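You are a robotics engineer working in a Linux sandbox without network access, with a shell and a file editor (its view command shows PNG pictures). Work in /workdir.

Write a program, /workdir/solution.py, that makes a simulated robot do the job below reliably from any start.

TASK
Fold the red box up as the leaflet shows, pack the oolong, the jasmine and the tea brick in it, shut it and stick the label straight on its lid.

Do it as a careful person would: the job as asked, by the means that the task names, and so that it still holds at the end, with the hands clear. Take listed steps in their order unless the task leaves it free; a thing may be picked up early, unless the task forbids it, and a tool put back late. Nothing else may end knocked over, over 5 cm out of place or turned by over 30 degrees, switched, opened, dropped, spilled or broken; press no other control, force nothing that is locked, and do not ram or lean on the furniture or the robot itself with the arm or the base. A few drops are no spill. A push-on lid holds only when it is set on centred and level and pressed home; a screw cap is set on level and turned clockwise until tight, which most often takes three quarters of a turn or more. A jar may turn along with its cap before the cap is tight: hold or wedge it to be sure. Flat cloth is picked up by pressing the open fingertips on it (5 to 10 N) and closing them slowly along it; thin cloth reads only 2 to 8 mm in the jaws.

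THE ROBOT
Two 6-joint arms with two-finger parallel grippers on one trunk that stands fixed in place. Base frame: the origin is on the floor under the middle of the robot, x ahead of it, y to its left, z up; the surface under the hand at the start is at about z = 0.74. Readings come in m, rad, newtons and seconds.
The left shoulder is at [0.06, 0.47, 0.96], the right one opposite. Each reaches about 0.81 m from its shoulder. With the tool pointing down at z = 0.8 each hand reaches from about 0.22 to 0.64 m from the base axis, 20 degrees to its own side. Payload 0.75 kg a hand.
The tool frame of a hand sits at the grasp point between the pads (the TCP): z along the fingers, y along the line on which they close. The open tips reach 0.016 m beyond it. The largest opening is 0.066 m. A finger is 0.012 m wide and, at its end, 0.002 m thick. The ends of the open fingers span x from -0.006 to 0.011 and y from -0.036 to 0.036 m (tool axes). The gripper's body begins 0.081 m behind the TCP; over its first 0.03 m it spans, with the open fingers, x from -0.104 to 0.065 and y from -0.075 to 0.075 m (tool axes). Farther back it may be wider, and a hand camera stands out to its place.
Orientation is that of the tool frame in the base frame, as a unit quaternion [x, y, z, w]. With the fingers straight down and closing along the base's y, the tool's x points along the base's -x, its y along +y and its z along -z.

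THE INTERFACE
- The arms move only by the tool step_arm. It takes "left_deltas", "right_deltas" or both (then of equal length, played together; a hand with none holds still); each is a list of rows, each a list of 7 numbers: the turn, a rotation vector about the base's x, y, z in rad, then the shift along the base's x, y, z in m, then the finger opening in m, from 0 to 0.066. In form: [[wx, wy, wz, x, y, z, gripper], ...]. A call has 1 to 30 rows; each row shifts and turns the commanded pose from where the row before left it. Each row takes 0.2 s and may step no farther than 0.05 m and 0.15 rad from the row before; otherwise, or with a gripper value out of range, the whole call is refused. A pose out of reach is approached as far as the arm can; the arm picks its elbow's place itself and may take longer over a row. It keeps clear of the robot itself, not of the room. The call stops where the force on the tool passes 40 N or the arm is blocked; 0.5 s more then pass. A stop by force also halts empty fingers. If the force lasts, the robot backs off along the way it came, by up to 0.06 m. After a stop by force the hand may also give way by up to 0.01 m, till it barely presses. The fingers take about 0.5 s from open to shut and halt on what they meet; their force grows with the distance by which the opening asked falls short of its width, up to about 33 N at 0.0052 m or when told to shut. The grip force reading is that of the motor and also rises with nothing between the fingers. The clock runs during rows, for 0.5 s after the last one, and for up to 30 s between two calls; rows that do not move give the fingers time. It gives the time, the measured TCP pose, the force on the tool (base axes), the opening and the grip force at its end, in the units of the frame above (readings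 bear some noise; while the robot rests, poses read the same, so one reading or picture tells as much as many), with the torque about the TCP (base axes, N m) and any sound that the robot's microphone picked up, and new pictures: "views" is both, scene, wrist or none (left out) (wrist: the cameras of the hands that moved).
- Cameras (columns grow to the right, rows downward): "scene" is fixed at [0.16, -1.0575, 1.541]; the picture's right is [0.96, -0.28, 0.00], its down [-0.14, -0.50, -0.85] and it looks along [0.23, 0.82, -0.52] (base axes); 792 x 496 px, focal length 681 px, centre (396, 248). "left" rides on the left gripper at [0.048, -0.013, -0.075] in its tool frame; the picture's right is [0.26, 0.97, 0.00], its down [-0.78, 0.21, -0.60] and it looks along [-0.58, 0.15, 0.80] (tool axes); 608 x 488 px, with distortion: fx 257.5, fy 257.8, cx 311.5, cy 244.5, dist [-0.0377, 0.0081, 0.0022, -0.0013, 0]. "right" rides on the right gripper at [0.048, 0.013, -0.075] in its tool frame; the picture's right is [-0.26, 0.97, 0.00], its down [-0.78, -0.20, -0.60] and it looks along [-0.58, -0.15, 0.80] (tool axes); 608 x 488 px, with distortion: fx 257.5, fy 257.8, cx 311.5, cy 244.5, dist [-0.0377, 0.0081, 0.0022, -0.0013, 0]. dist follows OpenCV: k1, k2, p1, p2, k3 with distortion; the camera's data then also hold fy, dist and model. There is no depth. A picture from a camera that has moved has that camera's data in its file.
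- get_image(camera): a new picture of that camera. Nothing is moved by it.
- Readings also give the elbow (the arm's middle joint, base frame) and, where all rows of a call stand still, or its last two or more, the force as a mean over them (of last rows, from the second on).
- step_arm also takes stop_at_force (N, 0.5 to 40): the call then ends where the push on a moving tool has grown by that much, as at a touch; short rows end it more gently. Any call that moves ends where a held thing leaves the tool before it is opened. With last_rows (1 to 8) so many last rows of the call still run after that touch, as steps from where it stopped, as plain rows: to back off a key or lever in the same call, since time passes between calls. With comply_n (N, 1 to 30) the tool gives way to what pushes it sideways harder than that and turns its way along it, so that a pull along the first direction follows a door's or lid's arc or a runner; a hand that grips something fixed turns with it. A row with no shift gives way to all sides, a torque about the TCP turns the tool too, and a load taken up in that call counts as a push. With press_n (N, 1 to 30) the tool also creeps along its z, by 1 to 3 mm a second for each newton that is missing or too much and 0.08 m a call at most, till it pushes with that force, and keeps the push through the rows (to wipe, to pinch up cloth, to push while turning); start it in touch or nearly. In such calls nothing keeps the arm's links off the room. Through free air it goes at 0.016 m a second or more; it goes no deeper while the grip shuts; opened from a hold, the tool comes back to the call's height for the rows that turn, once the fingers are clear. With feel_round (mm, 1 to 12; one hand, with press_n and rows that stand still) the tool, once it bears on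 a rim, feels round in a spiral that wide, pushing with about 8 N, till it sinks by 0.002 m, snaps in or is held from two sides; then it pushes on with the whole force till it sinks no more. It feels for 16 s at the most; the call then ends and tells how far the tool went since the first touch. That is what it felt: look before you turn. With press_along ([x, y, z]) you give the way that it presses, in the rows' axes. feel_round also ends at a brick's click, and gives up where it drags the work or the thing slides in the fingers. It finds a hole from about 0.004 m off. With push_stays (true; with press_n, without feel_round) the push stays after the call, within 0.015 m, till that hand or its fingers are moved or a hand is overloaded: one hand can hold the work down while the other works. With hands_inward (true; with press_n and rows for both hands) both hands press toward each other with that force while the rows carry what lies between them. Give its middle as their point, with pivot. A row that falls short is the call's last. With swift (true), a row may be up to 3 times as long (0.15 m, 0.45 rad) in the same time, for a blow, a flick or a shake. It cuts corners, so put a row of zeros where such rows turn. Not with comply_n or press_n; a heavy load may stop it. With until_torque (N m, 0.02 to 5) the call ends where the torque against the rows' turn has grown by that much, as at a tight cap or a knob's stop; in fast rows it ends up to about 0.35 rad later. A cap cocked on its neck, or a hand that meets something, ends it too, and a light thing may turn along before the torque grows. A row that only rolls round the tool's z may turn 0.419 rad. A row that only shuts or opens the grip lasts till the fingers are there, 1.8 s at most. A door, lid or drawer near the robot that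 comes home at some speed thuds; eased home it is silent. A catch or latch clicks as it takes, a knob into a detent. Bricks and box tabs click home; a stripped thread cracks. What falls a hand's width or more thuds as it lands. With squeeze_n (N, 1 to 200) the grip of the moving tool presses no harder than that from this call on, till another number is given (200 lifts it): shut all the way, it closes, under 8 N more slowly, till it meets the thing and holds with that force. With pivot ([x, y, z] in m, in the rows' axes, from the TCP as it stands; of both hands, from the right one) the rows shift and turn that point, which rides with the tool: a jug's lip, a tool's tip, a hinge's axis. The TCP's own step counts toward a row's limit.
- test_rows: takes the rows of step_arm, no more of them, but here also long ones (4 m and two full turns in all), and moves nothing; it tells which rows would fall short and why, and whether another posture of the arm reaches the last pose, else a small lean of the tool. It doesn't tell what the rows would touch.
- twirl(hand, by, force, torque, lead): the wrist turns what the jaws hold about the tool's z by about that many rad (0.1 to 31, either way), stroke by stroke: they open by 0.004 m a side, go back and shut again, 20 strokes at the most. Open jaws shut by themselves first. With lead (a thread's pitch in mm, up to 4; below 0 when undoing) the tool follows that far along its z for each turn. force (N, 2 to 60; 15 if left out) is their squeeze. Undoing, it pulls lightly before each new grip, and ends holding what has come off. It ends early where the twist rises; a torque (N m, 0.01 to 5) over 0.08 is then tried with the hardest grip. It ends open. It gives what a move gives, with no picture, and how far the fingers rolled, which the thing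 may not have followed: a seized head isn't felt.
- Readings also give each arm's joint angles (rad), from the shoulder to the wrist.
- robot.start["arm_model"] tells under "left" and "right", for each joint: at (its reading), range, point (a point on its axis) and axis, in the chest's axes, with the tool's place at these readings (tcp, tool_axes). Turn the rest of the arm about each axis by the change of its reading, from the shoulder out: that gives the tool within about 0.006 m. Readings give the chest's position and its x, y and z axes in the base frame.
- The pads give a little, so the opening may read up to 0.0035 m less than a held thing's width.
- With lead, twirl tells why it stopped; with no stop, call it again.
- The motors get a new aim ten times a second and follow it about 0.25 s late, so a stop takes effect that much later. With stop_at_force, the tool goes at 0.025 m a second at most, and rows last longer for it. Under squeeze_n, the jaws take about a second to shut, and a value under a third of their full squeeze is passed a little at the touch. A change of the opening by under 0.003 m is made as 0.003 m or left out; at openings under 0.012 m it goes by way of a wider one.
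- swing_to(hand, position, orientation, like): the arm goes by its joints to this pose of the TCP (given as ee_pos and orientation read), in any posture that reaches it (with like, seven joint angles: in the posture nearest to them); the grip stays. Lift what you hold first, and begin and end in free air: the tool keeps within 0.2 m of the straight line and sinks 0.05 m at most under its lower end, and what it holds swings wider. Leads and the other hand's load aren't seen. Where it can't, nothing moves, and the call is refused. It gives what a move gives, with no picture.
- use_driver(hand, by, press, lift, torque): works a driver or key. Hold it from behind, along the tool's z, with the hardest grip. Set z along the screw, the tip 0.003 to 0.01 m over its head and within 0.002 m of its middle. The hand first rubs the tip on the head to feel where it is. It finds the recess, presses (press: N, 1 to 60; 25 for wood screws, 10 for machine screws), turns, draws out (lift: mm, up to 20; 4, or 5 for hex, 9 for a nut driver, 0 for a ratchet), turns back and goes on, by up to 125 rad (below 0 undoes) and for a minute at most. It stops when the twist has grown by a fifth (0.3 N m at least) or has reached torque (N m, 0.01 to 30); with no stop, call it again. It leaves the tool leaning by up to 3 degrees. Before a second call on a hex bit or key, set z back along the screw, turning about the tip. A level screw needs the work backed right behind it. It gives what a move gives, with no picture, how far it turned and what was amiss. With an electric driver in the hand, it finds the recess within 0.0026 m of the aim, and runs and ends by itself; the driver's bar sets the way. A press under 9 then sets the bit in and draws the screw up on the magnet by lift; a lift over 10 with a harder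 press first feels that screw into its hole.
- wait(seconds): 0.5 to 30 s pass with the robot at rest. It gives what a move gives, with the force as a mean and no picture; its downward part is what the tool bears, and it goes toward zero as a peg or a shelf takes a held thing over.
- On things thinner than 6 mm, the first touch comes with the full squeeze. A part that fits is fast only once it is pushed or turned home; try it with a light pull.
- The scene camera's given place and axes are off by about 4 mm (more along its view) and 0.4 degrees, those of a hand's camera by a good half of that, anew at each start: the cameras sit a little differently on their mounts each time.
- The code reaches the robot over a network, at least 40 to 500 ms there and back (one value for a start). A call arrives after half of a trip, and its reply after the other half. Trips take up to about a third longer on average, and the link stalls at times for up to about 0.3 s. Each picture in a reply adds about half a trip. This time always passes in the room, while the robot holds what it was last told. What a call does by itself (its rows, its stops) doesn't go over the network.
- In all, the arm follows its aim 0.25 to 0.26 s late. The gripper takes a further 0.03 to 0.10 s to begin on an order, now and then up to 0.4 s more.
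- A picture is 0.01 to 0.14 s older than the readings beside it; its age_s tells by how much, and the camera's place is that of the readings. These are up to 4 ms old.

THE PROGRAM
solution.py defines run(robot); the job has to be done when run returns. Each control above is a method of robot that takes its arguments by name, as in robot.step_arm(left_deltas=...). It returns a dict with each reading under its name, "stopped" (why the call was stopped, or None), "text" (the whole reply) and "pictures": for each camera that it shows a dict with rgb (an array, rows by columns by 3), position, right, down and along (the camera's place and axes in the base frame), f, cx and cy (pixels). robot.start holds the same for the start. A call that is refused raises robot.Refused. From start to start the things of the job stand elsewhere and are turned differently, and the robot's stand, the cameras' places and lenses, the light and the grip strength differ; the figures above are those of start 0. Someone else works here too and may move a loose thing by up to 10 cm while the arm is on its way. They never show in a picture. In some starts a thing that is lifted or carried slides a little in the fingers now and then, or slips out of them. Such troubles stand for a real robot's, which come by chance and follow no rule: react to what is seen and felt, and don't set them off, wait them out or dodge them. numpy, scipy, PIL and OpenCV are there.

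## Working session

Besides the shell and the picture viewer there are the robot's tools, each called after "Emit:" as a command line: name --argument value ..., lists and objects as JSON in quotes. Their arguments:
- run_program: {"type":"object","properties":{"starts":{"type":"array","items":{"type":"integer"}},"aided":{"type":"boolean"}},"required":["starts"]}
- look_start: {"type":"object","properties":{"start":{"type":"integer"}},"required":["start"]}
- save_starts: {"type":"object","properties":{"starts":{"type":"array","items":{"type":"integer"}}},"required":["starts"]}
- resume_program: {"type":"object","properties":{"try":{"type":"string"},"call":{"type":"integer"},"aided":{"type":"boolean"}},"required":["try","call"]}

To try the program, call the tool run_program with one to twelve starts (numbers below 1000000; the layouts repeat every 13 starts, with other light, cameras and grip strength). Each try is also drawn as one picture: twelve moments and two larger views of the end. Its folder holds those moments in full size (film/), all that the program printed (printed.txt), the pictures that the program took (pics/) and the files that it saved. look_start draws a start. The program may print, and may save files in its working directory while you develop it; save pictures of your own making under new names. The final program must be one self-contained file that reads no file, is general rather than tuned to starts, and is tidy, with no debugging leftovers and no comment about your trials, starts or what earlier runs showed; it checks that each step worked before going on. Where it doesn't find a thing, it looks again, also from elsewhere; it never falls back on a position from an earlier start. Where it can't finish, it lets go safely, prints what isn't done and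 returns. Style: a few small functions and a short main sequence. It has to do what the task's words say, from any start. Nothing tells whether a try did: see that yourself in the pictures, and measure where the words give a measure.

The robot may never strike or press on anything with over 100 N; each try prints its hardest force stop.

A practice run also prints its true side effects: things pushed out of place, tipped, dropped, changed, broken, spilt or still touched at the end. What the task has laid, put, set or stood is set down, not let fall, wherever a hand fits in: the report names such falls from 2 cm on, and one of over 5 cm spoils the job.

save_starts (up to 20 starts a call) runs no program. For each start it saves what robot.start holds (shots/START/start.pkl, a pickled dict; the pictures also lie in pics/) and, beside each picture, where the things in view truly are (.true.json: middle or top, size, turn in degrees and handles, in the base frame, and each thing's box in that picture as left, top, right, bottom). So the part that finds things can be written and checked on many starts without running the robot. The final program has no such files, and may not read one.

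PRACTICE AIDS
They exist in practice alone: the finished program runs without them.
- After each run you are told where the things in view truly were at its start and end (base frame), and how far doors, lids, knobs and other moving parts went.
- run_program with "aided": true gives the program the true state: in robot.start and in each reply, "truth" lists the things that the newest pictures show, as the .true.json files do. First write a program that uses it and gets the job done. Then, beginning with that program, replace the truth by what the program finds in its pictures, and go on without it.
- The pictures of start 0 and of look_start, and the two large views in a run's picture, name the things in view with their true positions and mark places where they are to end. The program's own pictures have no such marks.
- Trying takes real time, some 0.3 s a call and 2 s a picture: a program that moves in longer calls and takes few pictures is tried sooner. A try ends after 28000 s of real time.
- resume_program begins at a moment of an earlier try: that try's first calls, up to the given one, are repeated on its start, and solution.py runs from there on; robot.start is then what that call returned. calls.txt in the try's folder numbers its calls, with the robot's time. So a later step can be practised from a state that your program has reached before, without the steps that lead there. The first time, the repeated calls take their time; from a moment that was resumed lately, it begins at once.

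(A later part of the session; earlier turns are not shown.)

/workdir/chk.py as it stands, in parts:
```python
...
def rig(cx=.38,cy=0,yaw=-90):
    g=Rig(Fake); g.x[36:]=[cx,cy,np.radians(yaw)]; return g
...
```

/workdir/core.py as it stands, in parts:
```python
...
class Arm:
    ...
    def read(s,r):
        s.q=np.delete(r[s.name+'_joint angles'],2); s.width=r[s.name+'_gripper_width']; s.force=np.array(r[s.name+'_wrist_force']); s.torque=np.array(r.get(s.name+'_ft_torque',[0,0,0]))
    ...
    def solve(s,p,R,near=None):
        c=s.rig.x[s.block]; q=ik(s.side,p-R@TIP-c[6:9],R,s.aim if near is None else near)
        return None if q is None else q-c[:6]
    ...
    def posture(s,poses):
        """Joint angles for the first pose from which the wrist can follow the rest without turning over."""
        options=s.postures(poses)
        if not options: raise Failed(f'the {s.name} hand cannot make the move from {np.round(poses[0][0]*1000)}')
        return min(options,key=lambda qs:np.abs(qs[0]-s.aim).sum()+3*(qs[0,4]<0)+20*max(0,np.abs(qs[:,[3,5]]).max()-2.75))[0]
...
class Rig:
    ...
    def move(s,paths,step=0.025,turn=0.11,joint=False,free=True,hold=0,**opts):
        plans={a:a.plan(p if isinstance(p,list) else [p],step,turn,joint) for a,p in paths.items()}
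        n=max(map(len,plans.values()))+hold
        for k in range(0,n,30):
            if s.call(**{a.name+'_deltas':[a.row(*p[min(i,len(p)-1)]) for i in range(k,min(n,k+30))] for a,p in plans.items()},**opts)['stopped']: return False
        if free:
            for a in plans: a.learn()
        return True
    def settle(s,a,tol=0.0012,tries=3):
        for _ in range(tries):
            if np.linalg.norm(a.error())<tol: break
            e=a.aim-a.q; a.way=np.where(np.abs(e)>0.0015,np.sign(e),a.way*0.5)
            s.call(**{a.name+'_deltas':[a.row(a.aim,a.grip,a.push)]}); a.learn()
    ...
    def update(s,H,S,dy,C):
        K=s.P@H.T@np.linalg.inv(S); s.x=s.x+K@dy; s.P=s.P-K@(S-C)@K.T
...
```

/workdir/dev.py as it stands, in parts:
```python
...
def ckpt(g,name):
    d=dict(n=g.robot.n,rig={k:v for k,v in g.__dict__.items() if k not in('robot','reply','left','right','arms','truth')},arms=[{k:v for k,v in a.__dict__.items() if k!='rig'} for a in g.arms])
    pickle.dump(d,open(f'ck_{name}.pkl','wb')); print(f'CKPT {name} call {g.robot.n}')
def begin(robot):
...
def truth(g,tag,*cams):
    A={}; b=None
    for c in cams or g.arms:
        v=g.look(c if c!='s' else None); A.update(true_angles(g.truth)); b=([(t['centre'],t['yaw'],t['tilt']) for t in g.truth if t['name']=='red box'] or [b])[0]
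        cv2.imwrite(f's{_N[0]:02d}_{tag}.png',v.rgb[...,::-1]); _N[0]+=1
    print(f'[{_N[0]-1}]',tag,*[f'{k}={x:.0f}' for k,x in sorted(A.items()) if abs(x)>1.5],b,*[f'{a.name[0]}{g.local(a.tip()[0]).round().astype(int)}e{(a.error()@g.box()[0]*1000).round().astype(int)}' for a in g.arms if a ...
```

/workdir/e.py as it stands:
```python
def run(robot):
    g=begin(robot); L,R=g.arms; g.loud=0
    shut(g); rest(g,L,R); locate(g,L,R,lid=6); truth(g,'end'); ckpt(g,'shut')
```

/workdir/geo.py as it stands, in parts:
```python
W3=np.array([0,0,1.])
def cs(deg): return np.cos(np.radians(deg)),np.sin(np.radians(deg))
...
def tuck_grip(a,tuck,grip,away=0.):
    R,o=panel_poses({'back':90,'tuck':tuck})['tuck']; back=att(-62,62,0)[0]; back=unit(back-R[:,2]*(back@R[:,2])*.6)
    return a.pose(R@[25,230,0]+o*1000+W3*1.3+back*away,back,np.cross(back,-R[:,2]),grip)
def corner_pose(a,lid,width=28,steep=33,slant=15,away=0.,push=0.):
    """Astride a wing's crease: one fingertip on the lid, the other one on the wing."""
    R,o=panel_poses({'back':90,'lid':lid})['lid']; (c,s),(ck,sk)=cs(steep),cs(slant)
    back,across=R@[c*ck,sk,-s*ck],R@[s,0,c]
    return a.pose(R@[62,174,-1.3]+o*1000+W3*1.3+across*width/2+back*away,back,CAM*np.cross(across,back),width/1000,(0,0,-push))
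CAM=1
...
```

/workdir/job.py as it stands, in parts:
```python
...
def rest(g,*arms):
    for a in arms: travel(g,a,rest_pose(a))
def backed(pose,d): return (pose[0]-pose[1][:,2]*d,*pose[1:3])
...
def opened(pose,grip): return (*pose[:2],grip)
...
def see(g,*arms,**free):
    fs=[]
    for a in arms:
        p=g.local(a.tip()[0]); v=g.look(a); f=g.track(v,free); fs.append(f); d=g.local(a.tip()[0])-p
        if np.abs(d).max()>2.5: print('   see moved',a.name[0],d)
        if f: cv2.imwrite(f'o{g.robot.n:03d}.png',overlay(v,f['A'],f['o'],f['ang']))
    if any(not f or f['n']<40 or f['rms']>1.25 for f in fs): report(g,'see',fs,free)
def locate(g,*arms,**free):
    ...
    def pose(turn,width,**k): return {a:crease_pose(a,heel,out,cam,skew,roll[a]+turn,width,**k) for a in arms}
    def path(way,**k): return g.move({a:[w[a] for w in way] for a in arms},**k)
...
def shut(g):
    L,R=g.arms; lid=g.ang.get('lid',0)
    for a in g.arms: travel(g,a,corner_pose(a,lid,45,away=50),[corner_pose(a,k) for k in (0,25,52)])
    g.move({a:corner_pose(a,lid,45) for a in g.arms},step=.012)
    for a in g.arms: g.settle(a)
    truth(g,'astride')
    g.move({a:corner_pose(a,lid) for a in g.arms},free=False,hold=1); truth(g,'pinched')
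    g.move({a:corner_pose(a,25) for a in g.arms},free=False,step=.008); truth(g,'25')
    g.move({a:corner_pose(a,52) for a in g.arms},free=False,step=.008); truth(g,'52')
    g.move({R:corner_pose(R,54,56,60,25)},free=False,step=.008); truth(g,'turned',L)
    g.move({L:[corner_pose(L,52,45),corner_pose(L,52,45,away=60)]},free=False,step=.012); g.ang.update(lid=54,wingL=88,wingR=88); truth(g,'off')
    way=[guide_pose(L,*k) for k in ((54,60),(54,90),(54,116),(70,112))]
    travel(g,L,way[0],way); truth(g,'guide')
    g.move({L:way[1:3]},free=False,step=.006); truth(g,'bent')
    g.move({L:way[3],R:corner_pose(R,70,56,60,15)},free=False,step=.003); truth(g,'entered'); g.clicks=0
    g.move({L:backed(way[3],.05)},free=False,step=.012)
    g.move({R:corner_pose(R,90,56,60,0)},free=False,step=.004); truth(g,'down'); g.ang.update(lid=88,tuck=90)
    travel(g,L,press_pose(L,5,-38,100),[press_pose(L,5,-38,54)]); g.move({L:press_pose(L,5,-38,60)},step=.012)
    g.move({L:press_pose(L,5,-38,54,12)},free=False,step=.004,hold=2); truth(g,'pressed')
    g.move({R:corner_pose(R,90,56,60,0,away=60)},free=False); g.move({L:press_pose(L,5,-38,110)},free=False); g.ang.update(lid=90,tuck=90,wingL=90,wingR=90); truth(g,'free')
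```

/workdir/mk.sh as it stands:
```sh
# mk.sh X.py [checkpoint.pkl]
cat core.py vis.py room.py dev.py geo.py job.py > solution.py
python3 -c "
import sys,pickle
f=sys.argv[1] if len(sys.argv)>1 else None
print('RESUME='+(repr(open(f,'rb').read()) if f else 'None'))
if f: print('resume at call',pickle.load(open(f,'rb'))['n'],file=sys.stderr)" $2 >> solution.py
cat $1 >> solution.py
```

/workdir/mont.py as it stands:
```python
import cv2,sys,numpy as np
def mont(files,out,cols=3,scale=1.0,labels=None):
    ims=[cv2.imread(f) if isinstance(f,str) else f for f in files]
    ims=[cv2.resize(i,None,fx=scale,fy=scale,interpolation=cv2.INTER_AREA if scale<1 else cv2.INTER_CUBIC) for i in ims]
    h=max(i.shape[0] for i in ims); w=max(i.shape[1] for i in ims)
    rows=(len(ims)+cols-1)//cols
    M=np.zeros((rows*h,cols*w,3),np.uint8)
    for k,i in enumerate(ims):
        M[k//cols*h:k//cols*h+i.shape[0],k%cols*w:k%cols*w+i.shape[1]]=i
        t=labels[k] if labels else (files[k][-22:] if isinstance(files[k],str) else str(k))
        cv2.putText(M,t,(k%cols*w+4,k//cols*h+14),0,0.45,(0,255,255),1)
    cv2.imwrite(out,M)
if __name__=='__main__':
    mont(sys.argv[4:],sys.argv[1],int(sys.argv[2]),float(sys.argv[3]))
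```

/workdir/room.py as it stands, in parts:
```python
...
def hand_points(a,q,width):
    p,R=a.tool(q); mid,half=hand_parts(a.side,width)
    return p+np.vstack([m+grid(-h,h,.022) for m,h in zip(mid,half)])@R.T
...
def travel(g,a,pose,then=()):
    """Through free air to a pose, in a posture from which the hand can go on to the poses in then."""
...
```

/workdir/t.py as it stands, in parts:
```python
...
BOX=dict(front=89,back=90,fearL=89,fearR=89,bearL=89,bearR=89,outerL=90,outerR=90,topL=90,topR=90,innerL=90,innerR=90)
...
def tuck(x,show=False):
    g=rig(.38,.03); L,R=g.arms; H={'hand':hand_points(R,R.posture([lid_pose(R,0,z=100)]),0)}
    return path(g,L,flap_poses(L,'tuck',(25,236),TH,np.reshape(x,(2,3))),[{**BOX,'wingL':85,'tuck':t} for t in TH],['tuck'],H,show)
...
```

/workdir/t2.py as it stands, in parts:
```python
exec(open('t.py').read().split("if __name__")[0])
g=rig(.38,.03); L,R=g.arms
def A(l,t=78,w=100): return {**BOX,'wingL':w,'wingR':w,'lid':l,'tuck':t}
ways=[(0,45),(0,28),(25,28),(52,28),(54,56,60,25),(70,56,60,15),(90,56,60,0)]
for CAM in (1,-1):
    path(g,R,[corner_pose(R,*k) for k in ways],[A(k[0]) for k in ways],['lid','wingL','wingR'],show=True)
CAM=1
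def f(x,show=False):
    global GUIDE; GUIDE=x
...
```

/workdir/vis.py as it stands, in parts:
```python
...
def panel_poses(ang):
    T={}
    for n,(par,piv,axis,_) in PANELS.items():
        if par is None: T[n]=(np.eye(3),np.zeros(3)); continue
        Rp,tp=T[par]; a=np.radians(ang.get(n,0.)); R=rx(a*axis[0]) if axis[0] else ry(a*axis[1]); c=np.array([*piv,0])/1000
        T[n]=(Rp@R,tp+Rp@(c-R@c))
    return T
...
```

Emit:
resume_program --try "050_start7" --call 503 --aided true

```text
start 7: the program ran to its end; ended at 1024 s after 49 calls; force stops 0; side effects: none; picture: runs/051_start7/film.png
truly, at the start (base frame, m): red box middle [0.358, -0.025, 0.741], turned -88.0 degrees; oolong middle [0.382, 0.275, 0.758], turned -54.0 degrees; red box inside top [0.362, -0.025, 0.743], turned -88.0 degrees; jasmine middle [0.301, 0.354, 0.758], turned 36.0 degrees; tea brick middle [0.54, 0.345, 0.751], turned 130.0 degrees; label middle [0.579, -0.317, 0.815], turned -82.0 degrees; red box front wall middle [0.281, -0.029, 0.741], turned to 0.0 degrees (shut 90.0, open 0.0); red box right outer wall middle [0.363, -0.144, 0.741], turned to -0.0 degrees (shut 90.0, open 0.0); red box right front ear middle [0.287, -0.141, 0.741], turned to -0.0 degrees (shut 90.0, open 0.0); red box back wall middle [0.435, -0.022, 0.741], turned to -0.0 degrees (shut 90.0, open 0.0); red box right wall top middle [0.364, -0.173, 0.741], turned to -0.0 degrees (shut 90.0, open 0.0); red box right back ear middle [0.438, -0.134, 0.741], turned to 0.0 degrees (shut 90.0, open 0.0); red box right inner wall middle [0.365, -0.201, 0.741], turned to 0.0 degrees (shut 90.0, open 0.0); red box left outer wall middle [0.353, 0.094, 0.741], turned to -0.0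 degrees (shut 90.0, open 0.0); red box left front ear middle [0.278, 0.084, 0.741], turned to -0.0 degrees (shut 90.0, open 0.0); red box lid middle [0.51, -0.019, 0.741], turned to -0.0 degrees (shut 90.0, open 0.0)
truly, at the end (base frame, m): red box middle [0.371, 0.022, 0.741], turned -135.0 degrees; oolong middle [0.389, 0.006, 0.761], turned 89.0 degrees; red box inside top [0.374, 0.019, 0.743], turned -135.0 degrees; jasmine middle [0.395, 0.058, 0.761], turned 171.0 degrees; tea brick middle [0.338, -0.012, 0.754], turned 135.0 degrees; label middle [0.579, -0.317, 0.815], turned -82.0 degrees; red box right lid wing middle [0.326, -0.054, 0.838], turned to 80.2 degrees (shut 90.0, open 0.0); red box right wall top middle [0.307, -0.041, 0.792], turned to 92.1 degrees (shut 90.0, open 0.0); red box right outer wall middle [0.304, -0.044, 0.767], turned to 89.4 degrees (shut 90.0, open 0.0); red box right inner wall middle [0.309, -0.039, 0.768], turned to 87.1 degrees (shut 90.0, open 0.0); red box lid middle [0.399, -0.007, 0.841], turned to 13.7 degrees (shut 90.0, open 0.0); red box tuck flap middle [0.376, 0.016, 0.892], turned to 69.8 degrees (shut 90.0, open 0.0); red box left front ear middle [0.414, 0.106, 0.766], turned to 89.4 degrees (shut 90.0, open 0.0); red box left wall top middle [0.435, 0.085, 0.792], turned to 92.4 degrees (shut 90.0, open 0.0); red box left lid wing middle [0.448, 0.066, 0.838], turned to 78.0 degrees (shut 90.0, open 0.0); red box front wall middle [0.334, 0.059, 0.767], turned to 89.6 degrees (shut 90.0, open 0.0)
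truly, parts that move: red box front wall turns from 90 (shut) to 0 (open) degrees: 0 at the start, 0 to 89.6 on the way, 89.6 at the end; red box right outer wall turns from 90 (shut) to 0 (open) degrees: -0 at the start, -0 to 89.5 on the way, 89.4 at the end; red box right front ear turns from 90 (shut) to 0 (open) degrees: -0 at the start, -0 to 89.4 on the way, 89.4 at the end; red box back wall turns from 90 (shut) to 0 (open) degrees: -0 at the start, -0 to 91.3 on the way, 89.3 at the end; red box right wall top turns from 90 (shut) to 0 (open) degrees: -0 at the start, -0 to 92.8 on the way, 92.1 at the end; red box right back ear turns from 90 (shut) to 0 (open) degrees: 0 at the start, 0 to 89.4 on the way, 89.4 at the end; red box right inner wall turns from 90 (shut) to 0 (open) degrees: 0 at the start, 0 to 87.1 on the way, 87.1 at the end; red box left outer wall turns from 90 (shut) to 0 (open) degrees: -0 at the start, -0 to 89.5 on the way, 89.5 at the end
[1] astride bearL=89 bearR=89 innerL=86 lid=2 outerL=90 outerR=89 topL=93 topR=92 tuck=74 wingL=93 wingR=93 ([0.377, 0.026, 0.741], -89.0, 0)
[3] pinched bearL=89 bearR=89 innerR=87 outerR=89 topL=93 topR=92 tuck=74 wingL=118 wingR=114 ([0.373, 0.026, 0.741], -88.0, 0)
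[5] 25 bearR=89 innerL=87 innerR=87 lid=10 outerL=90 outerR=90 topL=93 topR=92 tuck=74 wingL=118 wingR=114 ([0.36, 0.026, 0.741], -90.0, 0) l[-68  14 112]e[ 1  3 -1] r[ 71  12 110]e[ 1  1 -3]
[7] 52 fearL=89 fearR=89 innerL=87 innerR=87 lid=39 outerL=90 outerR=90 topL=93 topR=92 wingL=116 wingR=113 ([0.36, 0.026, 0.741], -90.0, 0) l[-69  -9  91]e[1 2 3] r[ 70 -11  89]e[1 0 1]
[8] turned fearL=89 innerL=87 innerR=87 lid=38 outerL=90 outerR=89 topL=93 topR=92 wingL=113 wingR=85 ([0.354, 0.025, 0.741], -92.0, 0) l[-68 -10  91]e[1 2 3] r[ 86 -13  85]e[0 1 1]
[10] off fearR=89 innerL=87 innerR=87 lid=23 outerL=90 outerR=90 topL=93 topR=92 tuck=74 wingL=78 wingR=80 ([0.339, 0.029, 0.741], -93.0, 0) l[-122   -9  115]e[ 1  0 -1] r[ 86 -13  85]e[-1  1  1]
[12] guide fearR=89 front=90 innerR=87 lid=27 outerR=89 topL=92 topR=92 tuck=120 wingL=78 wingR=80 ([0.34, 0.029, 0.741], -93.0, 0) l[-19 -56 111]e[ 6 -2  5] r[ 86 -13  85]e[-1  1  1]
[14] bent back=91 front=90 innerR=87 lid=19 outerR=90 topL=92 topR=92 tuck=111 wingL=78 wingR=80 ([0.341, 0.031, 0.741], -97.0, 0) l[-23 -41  87]e[ 2 -3  0] r[ 86 -12  86]e[-1  2  2]
[16] entered back=91 front=90 innerR=87 lid=18 outerR=90 topL=92 topR=92 tuck=81 wingL=78 wingR=80 ([0.33, 0.033, 0.741], -105.0, 0) l[-28 -46  60]e[-3  1 -2] r[ 86 -19  63]e[ 0  1 -1]
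[18] down back=91 bearR=89 front=90 innerR=87 lid=18 outerR=90 topL=92 topR=92 tuck=81 wingL=78 wingR=80 ([0.322, 0.035, 0.741], -109.0, 0) l[-27 -82  91]e[-2  1 -4] r[ 86 -20  40]e[0 0 1]
[20] pressed back=90 bearR=89 front=90 innerR=87 lid=13 outerR=89 topL=92 topR=92 tuck=142 wingR=80 ([0.355, 0.036, 0.742], -136.0, 0) l[ -7 -38  55]e[-2  0  1] r[ 89 -16  38]e[ 3  5 -1]
[22] free back=89 bearR=89 front=90 innerR=87 lid=10 outerR=89 topR=92 tuck=67 wingL=78 wingR=80 ([0.366, 0.023, 0.742], -131.0, 0) l[ -4 -37 107]e[ 1  1 -3] r[116 -21  91]e[ 0 -1  0]
   locate 0.34 [(121, 0.9), (175, 0.9)] lid=90/14 [-0.  -1.3 19.1]
[24] end fearL=89 front=90 innerR=87 lid=14 outerR=89 topL=92 topR=92 tuck=70 wingL=78 wingR=80 ([0.371, 0.022, 0.741], -135.0, 0)
CKPT shut call 552
```

```bash
cd /workdir && python3 mont.py v/a.png 4 0.6 runs/051_start7/s0[0-1]_*.png runs/051_start7/s0[4-9]_*.png
```

```text
(no output)
```

View /workdir/v/a.png

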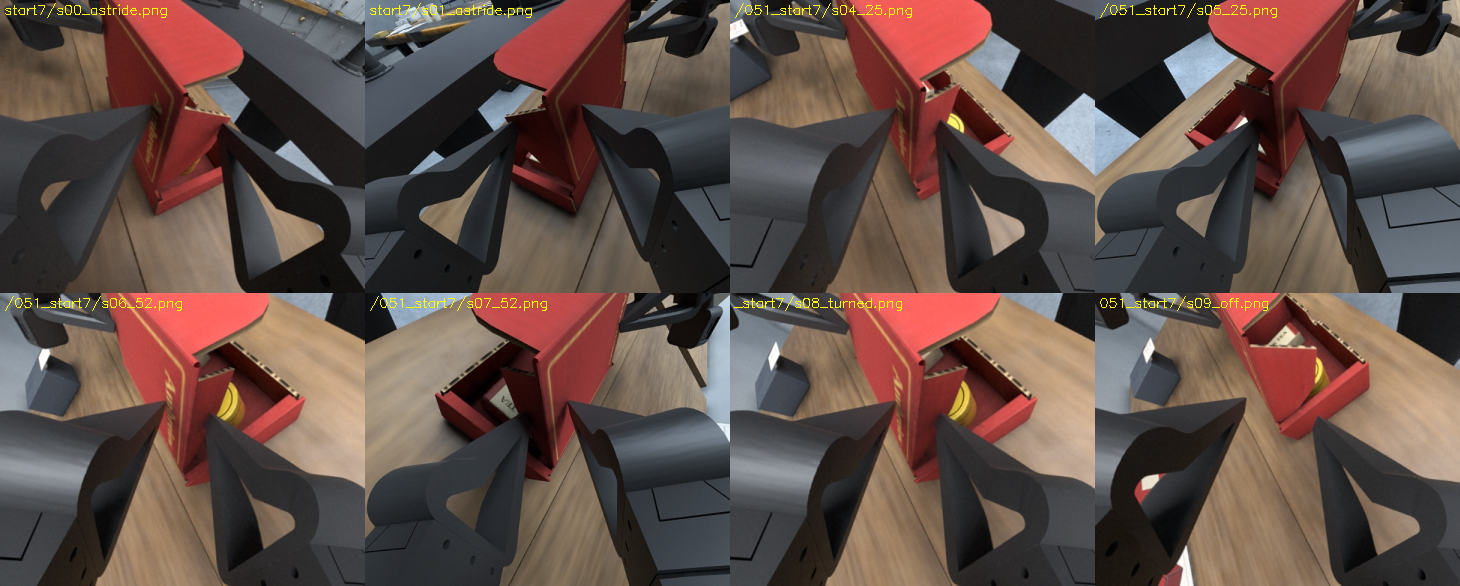

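```bash
cd /workdir && python3 - <<'E'
s=open('job.py').read()
a=s.index("    g.move({a:corner_pose(a,lid) for a in g.arms},free=False,hold=1)"); b=s.index("    g.move({R:corner_pose(R,54,56,60,25)}")
s=s[:a]+'''    def pinch(lid,push=0.): return {a:(p[0],p[1],.008,p[3]) for a in g.arms for p in [corner_pose(a,lid,14,push=push)]}
    g.move({a:corner_pose(a,lid,20) for a in g.arms},free=False,step=.004)
    g.move(pinch(lid),free=False,hold=5,squeeze_n=8); truth(g,'pinched'); print('  width',L.width,R.width)
    g.move(pinch(lid,3),free=False)
    g.move(pinch(25,3),free=False,step=.008); truth(g,'25')
    g.move(pinch(55),free=False,step=.008); truth(g,'55'); print('  width',L.width,R.width)
    g.move({R:corner_pose(R,55,28)},free=False,squeeze_n=200)
'''+s[b:]
s=s.replace("g.move({L:[corner_pose(L,52,45),corner_pose(L,52,45,away=60)]},free=False,step=.012)","g.move({L:[corner_pose(L,54,30),corner_pose(L,52,40,away=10),corner_pose(L,50,40,away=60)]},free=False,step=.012,squeeze_n=200)")
open('job.py','w').write(s)
E
sh mk.sh e.py runs/050_start7/ck_flaps.pkl
```

```text
resume at call 503
```

Emit:
resume_program --try "050_start7" --call 503 --aided true

```text
start 7: the program ran to its end; ended at 1031 s after 53 calls; force stops 0; side effects: none; picture: runs/052_start7/film.png
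truly, at the start (base frame, m): red box middle [0.358, -0.025, 0.741], turned -88.0 degrees; oolong middle [0.382, 0.275, 0.758], turned -54.0 degrees; red box inside top [0.362, -0.025, 0.743], turned -88.0 degrees; jasmine middle [0.301, 0.354, 0.758], turned 36.0 degrees; tea brick middle [0.54, 0.345, 0.751], turned 130.0 degrees; label middle [0.579, -0.317, 0.815], turned -82.0 degrees; red box front wall middle [0.281, -0.029, 0.741], turned to 0.0 degrees (shut 90.0, open 0.0); red box right outer wall middle [0.363, -0.144, 0.741], turned to -0.0 degrees (shut 90.0, open 0.0); red box right front ear middle [0.287, -0.141, 0.741], turned to -0.0 degrees (shut 90.0, open 0.0); red box back wall middle [0.435, -0.022, 0.741], turned to -0.0 degrees (shut 90.0, open 0.0); red box right wall top middle [0.364, -0.173, 0.741], turned to -0.0 degrees (shut 90.0, open 0.0); red box right back ear middle [0.438, -0.134, 0.741], turned to 0.0 degrees (shut 90.0, open 0.0); red box right inner wall middle [0.365, -0.201, 0.741], turned to 0.0 degrees (shut 90.0, open 0.0); red box left outer wall middle [0.353, 0.094, 0.741], turned to -0.0 degrees (shut 90.0, open 0.0); red box left front ear middle [0.278, 0.084, 0.741], turned to -0.0 degrees (shut 90.0, open 0.0); red box lid middle [0.51, -0.019, 0.741], turned to -0.0 degrees (shut 90.0, open 0.0)
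truly, at the end (base frame, m): red box middle [0.376, 0.023, 0.741], turned -98.0 degrees; oolong middle [0.396, 0.019, 0.761], turned 123.0 degrees; jasmine middle [0.373, 0.066, 0.761], turned -152.0 degrees; tea brick middle [0.367, -0.023, 0.754], turned 172.0 degrees; label middle [0.579, -0.317, 0.815], turned -82.0 degrees; red box right lid wing middle [0.362, -0.059, 0.807], turned to 88.5 degrees (shut 90.0, open 0.0); red box right wall top middle [0.363, -0.067, 0.792], turned to 92.2 degrees (shut 90.0, open 0.0); red box left lid wing middle [0.387, 0.105, 0.807], turned to 87.5 degrees (shut 90.0, open 0.0); red box left wall top middle [0.389, 0.112, 0.792], turned to 92.6 degrees (shut 90.0, open 0.0); red box right outer wall middle [0.362, -0.07, 0.767], turned to 89.5 degrees (shut 90.0, open 0.0); red box left outer wall middle [0.39, 0.115, 0.767], turned to 89.5 degrees (shut 90.0, open 0.0); red box tuck flap middle [0.325, 0.03, 0.842], turned to 56.6 degrees (shut 90.0, open 0.0); red box lid middle [0.386, 0.021, 0.821], turned to 53.5 degrees (shut 90.0, open 0.0); red box front wall middle [0.325, 0.03, 0.767], turned to 90.7 degrees (shut 90.0, open 0.0); red box back wall middle [0.427, 0.015, 0.767], turned to 91.1 degrees (shut 90.0, open 0.0); label feeder middle [0.638, -0.309, 0.777], turned -82.0 degrees
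truly, parts that move: red box front wall turns from 90 (shut) to 0 (open) degrees: 0 at the start, 0 to 91.5 on the way, 90.7 at the end; red box right outer wall turns from 90 (shut) to 0 (open) degrees: -0 at the start, -0 to 89.5 on the way, 89.5 at the end; red box right front ear turns from 90 (shut) to 0 (open) degrees: -0 at the start, -0 to 89.4 on the way, 89.4 at the end; red box back wall turns from 90 (shut) to 0 (open) degrees: -0 at the start, -0 to 91.5 on the way, 91.1 at the end; red box right wall top turns from 90 (shut) to 0 (open) degrees: -0 at the start, -0 to 92.5 on the way, 92.2 at the end; red box right back ear turns from 90 (shut) to 0 (open) degrees: 0 at the start, 0 to 89.4 on the way, 89.4 at the end; red box right inner wall turns from 90 (shut) to 0 (open) degrees: 0 at the start, 0 to 87 on the way, 87 at the end; red box left outer wall turns from 90 (shut) to 0 (open) degrees: -0 at the start, -0 to 89.5 on the way, 89.5 at the end
[1] astride bearL=89 bearR=89 innerL=86 lid=2 outerL=90 outerR=89 topL=93 topR=92 tuck=74 wingL=91 wingR=92 ([0.377, 0.026, 0.741], -89.0, 0)
[3] pinched bearL=89 bearR=89 innerL=86 innerR=87 topL=93 topR=92 tuck=74 wingL=153 wingR=153 ([0.376, 0.026, 0.742], -89.0, 0)
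  width 0.0146 0.0139
[5] 25 bearR=89 innerL=86 innerR=87 lid=24 outerL=90 outerR=90 topL=93 topR=92 tuck=74 wingL=146 wingR=148 ([0.373, 0.026, 0.741], -89.0, 0) l[-70  16 106]e[ -4  -1 -10] r[ 71  15 106]e[ 5 -2 -9]
[7] 55 fearL=89 fearR=89 innerL=86 innerR=87 lid=52 outerL=90 outerR=90 topL=93 topR=92 wingL=147 wingR=149 ([0.372, 0.027, 0.742], -89.0, 0) l[-69  -6  88]e[-4  4 -1] r[70 -6 87]e[ 5  4 -2]
  width 0.013 0.0123
[8] turned fearL=89 fearR=89 innerL=86 innerR=87 outerL=90 outerR=90 topL=93 topR=92 wingL=148 wingR=88 ([0.367, 0.024, 0.742], -90.0, 0) l[-67  -8  89]e[-1  2 -1] r[ 85 -15  85]e[-1 -1  1]
[10] off fearR=89 innerR=87 lid=48 outerL=90 outerR=90 topL=93 topR=92 tuck=74 wingL=87 wingR=88 ([0.367, 0.023, 0.741], -90.0, 0) l[-121   -5  118]e[ 0  0 -2] r[ 84 -15  86]e[-2 -1  2]
[12] guide fearR=89 front=90 innerR=87 lid=48 outerR=90 topL=93 topR=92 tuck=80 wingL=87 wingR=88 ([0.367, 0.024, 0.741], -90.0, 0) l[-22 -53 108]e[3 0 3] r[ 85 -14  86]e[-2  0  2]
[14] bent fearR=89 front=90 innerR=87 lid=49 outerR=90 topL=93 topR=92 tuck=110 wingL=87 wingR=88 ([0.375, 0.023, 0.741], -96.0, 0) l[-22 -41  88]e[ 3 -2  0] r[ 85 -14  85]e[-2  0  1]
[16] entered fearL=89 fearR=89 front=90 innerR=87 lid=62 outerR=90 topL=93 topR=92 tuck=104 wingL=88 wingR=88 ([0.376, 0.021, 0.741], -98.0, 0) l[-25 -48  59]e[ 0 -2 -3] r[ 84 -19  71]e[-2  2  7]
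[18] down back=92 fearL=89 fearR=89 front=90 innerR=87 lid=83 outerR=90 topR=92 tuck=64 wingL=88 wingR=88 ([0.376, 0.021, 0.741], -98.0, 0) l[-27 -84  92]e[-2  0 -3] r[ 82 -21  47]e[-4  0  8]
[20] pressed fearR=89 front=92 innerR=87 lid=87 outerR=90 topL=93 topR=92 tuck=32 wingL=89 wingR=89 ([0.376, 0.021, 0.741], -98.0, 0) l[ -6 -38  59]e[-1  0  5] r[ 83 -22  43]e[-3 -1  4]
[22] free fearR=89 front=91 innerR=87 lid=58 outerR=90 topL=93 topR=92 tuck=56 wingL=88 wingR=88 ([0.375, 0.022, 0.741], -98.0, 0) l[ -4 -37 107]e[ 1  1 -3] r[115 -22  92]e[-1 -2  1]
   locate 0.65 [(210, 0.8), (80, 1.1)] lid=65/54 [ -1.7   0.5 -18. ]
[24] end front=91 innerL=87 lid=54 outerL=90 outerR=90 topL=93 topR=92 tuck=57 wingL=88 wingR=88 ([0.376, 0.023, 0.741], -98.0, 0)
CKPT shut call 556
```

```bash
cd /workdir && grep -n -A12 "^def corner_pose" runs/050_start7/solution.py; python3 mont.py v/a.png 4 0.6 runs/052_start7/s0[2-3]_*.png runs/052_start7/s0[6-7]_*.png runs/052_start7/s1[5-6]_*.png runs/052_start7/s2[3-4]_*.png
```

```text
605:def corner_pose(a,lid,tuck,front,width,grip=None,away=0.,push=0.):
606-    """Astride the lid's front edge: one fingertip on the lid, the other one, width away, on the tuck flap."""
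607-    R,o=panel_poses({'back':90,'lid':lid})['lid']; c,s=cs(front); grip=grip or width
608-    inset=width*np.sin(np.radians(tuck-90-front+lid))/np.sin(np.radians(tuck))
609-    back=unit([.3,-s,c]); point=R@[10,202-inset,-1.3]+o*1000+W3*1.3-np.array([0,c,s])*grip/2
610-    return a.pose(point+back*away,back,(1,0,0),grip/1000,(0,0,-push))
611-CLOSE=((0,110,-10,34),(15,112,-3,34),(30,114,4,34),(45,116,12,33),(57,117,18,32),(66,116,22,31),(71,110,25,30))
612-def held_pose(xy,z,toward,grip,lean=20):
613-    """The grasp of a thing that stands at xy; the hand leans toward that bearing, its camera on top."""
614-    c,s=cs(lean); out=np.array([np.cos(toward),np.sin(toward),0]); back=UP*c+out*s
615-    return np.array([*xy[:2],TABLE+z])-out*s*.006,frame(-back,UP*s-out*c),grip
616-SLOTS={'tea brick':(44,0),'oolong':(-3,19),'jasmine':(-42,-17)}
617-def rest_pose(a): return a.pose((205,-60,160),*att(-20,4,-10),OPEN)
```

View /workdir/v/a.png

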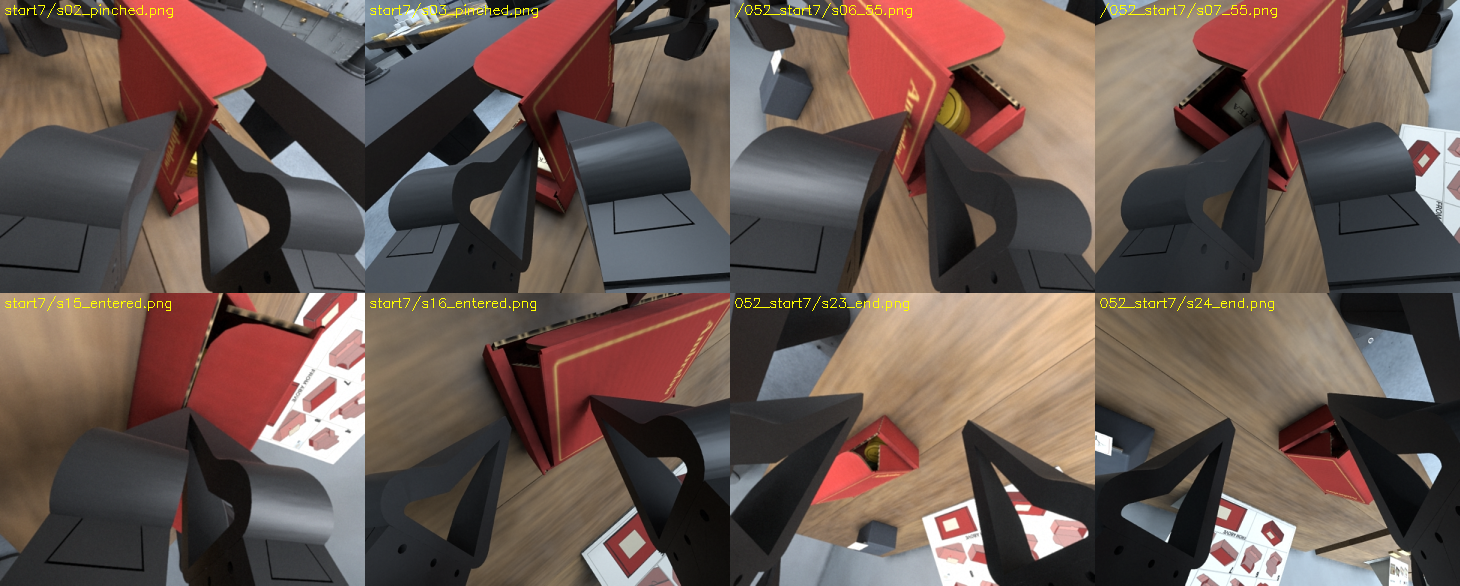

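```bash
cd /workdir && python3 - <<'E'
s=open('geo.py').read()
a=s.index("CAM=1\n"); b=s.index("def held_pose")
s=s[:a]+'''def edge_pose(a,lid,tuck,away=0.,push=0.,inset=26):
    """Astride the tuck flap's crease: one fingertip on the lid, the other one where it bends the flap to tuck."""
    R,o=panel_poses({'back':90,'lid':lid})['lid']; steep=lid-28; (c,s),(ct,st),(ck,sk)=cs(steep),cs(tuck),cs(12)
    width=min((1.3+inset*st-1.3*ct)/max(-cs(tuck+steep)[0],.1),56); back,across=R@[sk,c*ck,-s*ck],R@[0,s,c]
    return a.pose(R@[15,202-inset,-1.3]+o*1000+W3*1.3+across*width/2+back*away,back,(1,0,0),width/1000,(0,0,-push))
'''+s[b:]
s=s.replace("CAM*np.cross","np.cross")
open('geo.py','w').write(s)
s=open('job.py').read()
a=s.index("    g.move({R:corner_pose(R,55,28)}")
s=s[:a]+'''    g.ang.update(lid=53,wingR=146,wingL=88)
    g.move({L:[corner_pose(L,54,30),corner_pose(L,52,40,away=10),corner_pose(L,50,40,away=60)]},free=False,step=.012,squeeze_n=200); truth(g,'off')
    way=[edge_pose(L,*k) for k in ((54,60),(54,120),(63,120),(69,112),(71,40),(90,20))]
    travel(g,L,backed(way[0],.055),way); see(g,L,lid=4,tuck=6); ckpt(g,'half'); lid=g.ang['lid']; print('  lid',lid)
    g.move({L:edge_pose(L,lid,60)},step=.012); g.settle(L); truth(g,'astride')
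    g.move({L:edge_pose(L,lid,120)},free=False,step=.004,hold=1); truth(g,'bent')
    g.move({R:[corner_pose(R,54,30),corner_pose(R,52,40,away=10),corner_pose(R,50,40,away=60)]},free=False,step=.012,squeeze_n=200); truth(g,'alone')
    g.move({L:way[2]},free=False,step=.004); truth(g,'entry'); g.move({L:way[3]},free=False,step=.004); truth(g,'in'); g.clicks=0
    g.move({L:way[4:]},free=False,step=.004); truth(g,'down')
    g.move({L:edge_pose(L,91,20,push=12)},free=False,hold=2); truth(g,'pressed')
    g.move({L:edge_pose(L,90,20,away=60)},free=False); g.ang.update(lid=90,tuck=90,wingL=90,wingR=90); truth(g,'free')
'''
open('job.py','w').write(s)
open('t2.py','w').write('''exec(open('t.py').read().split("if __name__")[0])
g=rig(.38,.03); L,R=g.arms
def A(l,t=78,w=100): return {**BOX,'wingL':88,'wingR':88,'lid':l,'tuck':t}
H={'hand':hand_points(R,R.posture([corner_pose(R,55,14)]),.014)}
W=((54,60),(54,120),(63,120),(69,112),(71,40),(90,20))
print([round(edge_pose(L,*k)[2]*1000) for k in W])
path(g,L,[edge_pose(L,*k) for k in W],[A(k[0],t) for k,t in zip(W,(74,120,120,112,100,90))],['lid','tuck'],H,True)
''')
E
python3 t2.py; sh mk.sh e.py runs/050_start7/ck_flaps.pkl
```

```text
[56, 30, 27, 29, 56, 56]
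   l [ 64  29 101 -38  31   0] tuck/f2-:12 front/f0-:14 lid/f2+:19
   l [ 63  29 100 -36  32  -2] lid/f2+:18 tuck/f2+:18 front/f0-:29
   l [ 64  29 101 -38  31   0] front/f0-:21 lid/f2+:23 tuck/f2+:23
   l [ 64  29 101 -38  31   0] front/f0-:20 tuck/f2-:26 lid/f2-:26
   l [ 66  32 103 -45  28  10] lid/f2+:12 tuck/f2+:17 front/f0-:28
   l [ 66  32 103 -45  28  10] front/f0-:28 floor/rail:36 lid/f2+:36
   joints 16resume at call 503
```

```bash
cd /workdir && python3 - <<'E'
s=open('geo.py').read()
s=s.replace("def edge_pose(a,lid,tuck,away=0.","def edge_pose(a,lid,tuck,steep,away=0.").replace("steep=lid-28; ","").replace(",.1),56)",",.1),62)")
open('geo.py','w').write(s)
s=open('job.py').read()
s=s.replace("((54,60),(54,120),(63,120),(69,112),(71,40),(90,20))","((54,40,50),(54,120,30),(63,120,31),(69,112,34),(71,40,50),(90,20,62))")
s=s.replace("edge_pose(L,lid,60)","edge_pose(L,lid,40,50)").replace("edge_pose(L,lid,120)","edge_pose(L,lid,120,30)").replace("edge_pose(L,91,20,push","edge_pose(L,91,20,62,push").replace("edge_pose(L,90,20,away","edge_pose(L,90,20,62,away")
open('job.py','w').write(s)
s=open('t2.py').read().replace("((54,60),(54,120),(63,120),(69,112),(71,40),(90,20))","((54,40,50),(54,120,30),(63,120,31),(69,112,34),(71,40,50),(90,20,62))")
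open('t2.py','w').write(s)
E
python3 t2.py; sh mk.sh e.py runs/050_start7/ck_flaps.pkl
```

```text
[62, 28, 28, 31, 62, 62]
   l [ 55  30  88   5  50 -38] lid/f2+:33 tuck/f2+:36 hand/d405:48
   l [ 61  28  97 -26  35 -13] tuck/f2+:28 lid/f2+:28 front/f0-:41
   l [ 65  29 102 -46  32   8] tuck/f2-:27 lid/f2-:28 front/f0-:28
   l [ 66  30 104 -56  31  17] front/f0-:17 tuck/f2-:30 lid/f2-:30
   l [ 63  29 100 -24  32 -11] front/f0-:31 lid/f2+:33 tuck/f2+:36
   l [ 66  32 104 -45  28  11] front/f2+:32 floor/rail:33 lid/f2+:36
   joints 16resume at call 503
```

Emit:
resume_program --try "050_start7" --call 503 --aided true

```text
start 7: the program ran to its end; ended at 1030 s after 59 calls; force stops 2, the hardest at 52 N; side effects: none; picture: runs/053_start7/film.png
truly, at the start (base frame, m): red box middle [0.358, -0.025, 0.741], turned -88.0 degrees; oolong middle [0.382, 0.275, 0.758], turned -54.0 degrees; red box inside top [0.362, -0.025, 0.743], turned -88.0 degrees; jasmine middle [0.301, 0.354, 0.758], turned 36.0 degrees; tea brick middle [0.54, 0.345, 0.751], turned 130.0 degrees; label middle [0.579, -0.317, 0.815], turned -82.0 degrees; red box front wall middle [0.281, -0.029, 0.741], turned to 0.0 degrees (shut 90.0, open 0.0); red box right outer wall middle [0.363, -0.144, 0.741], turned to -0.0 degrees (shut 90.0, open 0.0); red box right front ear middle [0.287, -0.141, 0.741], turned to -0.0 degrees (shut 90.0, open 0.0); red box back wall middle [0.435, -0.022, 0.741], turned to -0.0 degrees (shut 90.0, open 0.0); red box right wall top middle [0.364, -0.173, 0.741], turned to -0.0 degrees (shut 90.0, open 0.0); red box right back ear middle [0.438, -0.134, 0.741], turned to 0.0 degrees (shut 90.0, open 0.0); red box right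 inner wall middle [0.365, -0.201, 0.741], turned to 0.0 degrees (shut 90.0, open 0.0); red box left outer wall middle [0.353, 0.094, 0.741], turned to -0.0 degrees (shut 90.0, open 0.0); red box left front ear middle [0.278, 0.084, 0.741], turned to -0.0 degrees (shut 90.0, open 0.0); red box lid middle [0.51, -0.019, 0.741], turned to -0.0 degrees (shut 90.0, open 0.0)
truly, at the end (base frame, m): red box middle [0.326, 0.052, 0.741], turned -84.0 degrees; oolong middle [0.348, 0.054, 0.761], turned 136.0 degrees; red box inside top [0.33, 0.052, 0.743], turned -84.0 degrees; jasmine middle [0.314, 0.095, 0.761], turned -138.0 degrees; tea brick middle [0.328, 0.005, 0.754], turned -175.0 degrees; label middle [0.579, -0.317, 0.815], turned -82.0 degrees; red box left lid wing middle [0.332, 0.141, 0.832], turned to 69.0 degrees (shut 90.0, open 0.0); red box left wall top middle [0.317, 0.141, 0.792], turned to 92.4 degrees (shut 90.0, open 0.0); red box left outer wall middle [0.317, 0.145, 0.767], turned to 89.5 degrees (shut 90.0, open 0.0); red box right lid wing middle [0.348, -0.026, 0.831], turned to 97.3 degrees (shut 90.0, open 0.0); red box left inner wall middle [0.317, 0.138, 0.768], turned to 86.8 degrees (shut 90.0, open 0.0); red box left back ear middle [0.346, 0.144, 0.766], turned to 89.4 degrees (shut 90.0, open 0.0); red box right wall top middle [0.335, -0.038, 0.792], turned to 92.0 degrees (shut 90.0, open 0.0); red box tuck flap middle [0.315, 0.05, 0.877], turned to 81.3 degrees (shut 90.0, open 0.0); red box lid middle [0.357, 0.055, 0.838], turned to 24.3 degrees (shut 90.0, open 0.0); red box right outer wall middle [0.335, -0.041, 0.767], turned to 89.5 degrees (shut 90.0, open 0.0)
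truly, parts that move: red box front wall turns from 90 (shut) to 0 (open) degrees: 0 at the start, 0 to 91.5 on the way, 90.8 at the end; red box right outer wall turns from 90 (shut) to 0 (open) degrees: -0 at the start, -0 to 89.5 on the way, 89.5 at the end; red box right front ear turns from 90 (shut) to 0 (open) degrees: -0 at the start, -0 to 89.4 on the way, 89.4 at the end; red box back wall turns from 90 (shut) to 0 (open) degrees: -0 at the start, -0 to 91.5 on the way, 91.5 at the end; red box right wall top turns from 90 (shut) to 0 (open) degrees: -0 at the start, -0 to 92.5 on the way, 92 at the end; red box right back ear turns from 90 (shut) to 0 (open) degrees: 0 at the start, 0 to 89.4 on the way, 89.4 at the end; red box right inner wall turns from 90 (shut) to 0 (open) degrees: 0 at the start, 0 to 87.2 on the way, 87.2 at the end; red box left outer wall turns from 90 (shut) to 0 (open) degrees: -0 at the start, -0 to 89.5 on the way, 89.5 at the end
25 bearR=89 innerL=86 innerR=87 lid=24 outerL=90 outerR=90 topL=93 topR=92 tuck=74 wingL=145 wingR=149 ([0.373, 0.025, 0.742], -88.0, 0) l[-70  15 109]e[-4 -2 -6] r[ 70  15 108]e[ 4 -2 -7]
[7] 55 fearL=89 fearR=89 innerL=86 innerR=87 lid=49 outerL=90 outerR=90 topL=93 topR=92 wingL=148 wingR=151 ([0.373, 0.025, 0.742], -88.0, 0) l[-69  -6  91]e[-3  4  2] r[70 -5 91]e[4 5 1]
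  width 0.0128 0.0134
[9] off fearR=89 innerR=87 lid=46 outerL=90 outerR=90 topL=93 topR=92 tuck=74 wingL=87 wingR=152 ([0.366, 0.029, 0.742], -86.0, 1) r[66 -7 94]e[0 3 4]
   see [(27, 1.3)] lid=53/45 tuck=71/74 [ 11.2  -0.4 -56.8]
CKPT half call 530
  lid 53
[11] astride fearR=89 front=90 innerR=87 lid=46 outerR=90 topL=93 topR=92 tuck=89 wingL=87 wingR=153 ([0.363, 0.03, 0.743], -86.0, 1) l[-15 -38  96]e[ 0 -1  0] r[ 64 -10  96]e[-2  0  7]
[13] bent fearR=89 front=90 innerR=87 lid=43 outerR=90 topL=93 topR=92 tuck=144 wingL=87 wingR=164 ([0.359, 0.028, 0.741], -82.0, 0) l[-13 -22  94]e[ 2 -2  2] r[66 -7 96]e[0 3 7]
[15] alone back=92 front=90 innerL=87 lid=43 outerR=90 topL=93 topR=92 tuck=144 wingL=87 wingR=164 ([0.359, 0.029, 0.741], -82.0, 0) l[-13 -23  94]e[ 2 -3  2]
[17] entry back=92 fearL=89 front=90 innerL=87 lid=53 topL=93 topR=92 tuck=145 wingL=88 wingR=164 ([0.361, 0.028, 0.741], -83.0, 0) l[-12 -26  83]e[ 3 -1  4]
[19] in back=92 fearL=89 front=90 innerL=87 lid=61 outerL=90 topL=93 topR=92 tuck=139 wingL=88 wingR=159 ([0.362, 0.029, 0.741], -83.0, 0) l[-12 -30  73]e[3 0 3]
STOPPED stopped in row 12 (left hand): the force on the tool passed its limit at 40 N (the readings are from after the stop); the commanded pose is now the measured one
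[21] down back=92 front=92 innerL=87 lid=57 outerL=90 topL=93 topR=92 tuck=89 wingL=88 wingR=97 ([0.363, 0.025, 0.741], -83.0, 0) l[ -7 -40  71]e[0 0 0]
STOPPED stopped in row 5 (left hand): the force on the tool passed its limit at 52 N (the readings are from after the stop); the commanded pose is now the measured one
[23] pressed back=92 front=91 innerL=87 lid=58 outerL=90 topL=93 topR=92 tuck=88 wingL=88 wingR=97 ([0.363, 0.024, 0.741], -83.0, 0) l[ -7 -41  72]e[0 0 0]
[25] free back=92 front=91 innerL=87 lid=38 outerL=90 topL=93 topR=92 tuck=84 wingL=87 wingR=97 ([0.316, 0.042, 0.741], -76.0, 0) l[-30 -77  88]e[-3  1 -3]
   locate 0.45 [(187, 0.7), (13, 1.5)] lid=90/24 [-0.7  0.7  0.2]
[27] end bearL=89 innerL=87 lid=24 outerL=90 outerR=90 topL=92 topR=92 tuck=81 wingL=69 wingR=97 ([0.326, 0.052, 0.741], -84.0, 0)
CKPT shut call 562
```

```bash
cd /workdir
cat > e.py <<'E'
def run(robot):
    g=begin(robot); L,R=g.arms; g.loud=0; lid=2
    for a in g.arms: travel(g,a,corner_pose(a,lid,45,away=50),[corner_pose(a,k) for k in (0,25,52)])
    g.move({a:corner_pose(a,lid,45) for a in g.arms},step=.012)
    for a in g.arms: g.settle(a)
    for f in (10,14,20,30):
        g.move({a:corner_pose(a,lid,18,28) for a in g.arms},free=False,step=.005)
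        g.move({a:opened(corner_pose(a,lid,10,22),0) for a in g.arms},free=False,hold=6,squeeze_n=f); truth(g,f'pinch{f}'); print('  width',L.width,R.width)
        g.move({a:[corner_pose(a,lid,22,28),corner_pose(a,lid,50,40)] for a in g.arms},free=False,hold=1,step=.006,squeeze_n=200); truth(g,'open')
    g.move({a:corner_pose(a,lid,50,40,away=60) for a in g.arms}); g.ang.update(wingL=95,wingR=95); rest(g,L,R); locate(g,L,R,lid=5,tuck=6,wingL=8,wingR=8); ckpt(g,'wings')
    lid=g.ang['lid']; way=[edge_pose(L,lid,40,50),edge_pose(L,lid,130,26),edge_pose(L,lid,158,20)]
    for p in way: print(p[2],np.degrees(L.solve(*p[:2])))
E
sh mk.sh e.py runs/050_start7/ck_flaps.pkl
cat > t2.py <<'E'
exec(open('t.py').read().split("if __name__")[0])
g=rig(.38,.03); L,R=g.arms
def A(l,t=78,w=100): return {**BOX,'wingL':95,'wingR':95,'lid':l,'tuck':t}
W=((0,40,50),(0,130,26),(0,158,20),(20,158,20),(40,158,20),(58,158,20),(58,120,30),(63,120,31),(69,112,34),(71,40,50),(90,20,62))
for a in g.arms:
  print([round(edge_pose(a,*k)[2]*1000) for k in W])
  path(g,a,[edge_pose(a,*k) for k in W],[A(k[0],max(k[1],74)) for k in W],['lid','tuck'],{},True)
E
python3 t2.py
```

```text
[62, 24, 12, 12, 12, 12, 28, 28, 31, 62, 62]
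[62, 24, 12, 12, 12, 12, 28, 28, 31, 62, 62]resume at call 503
```

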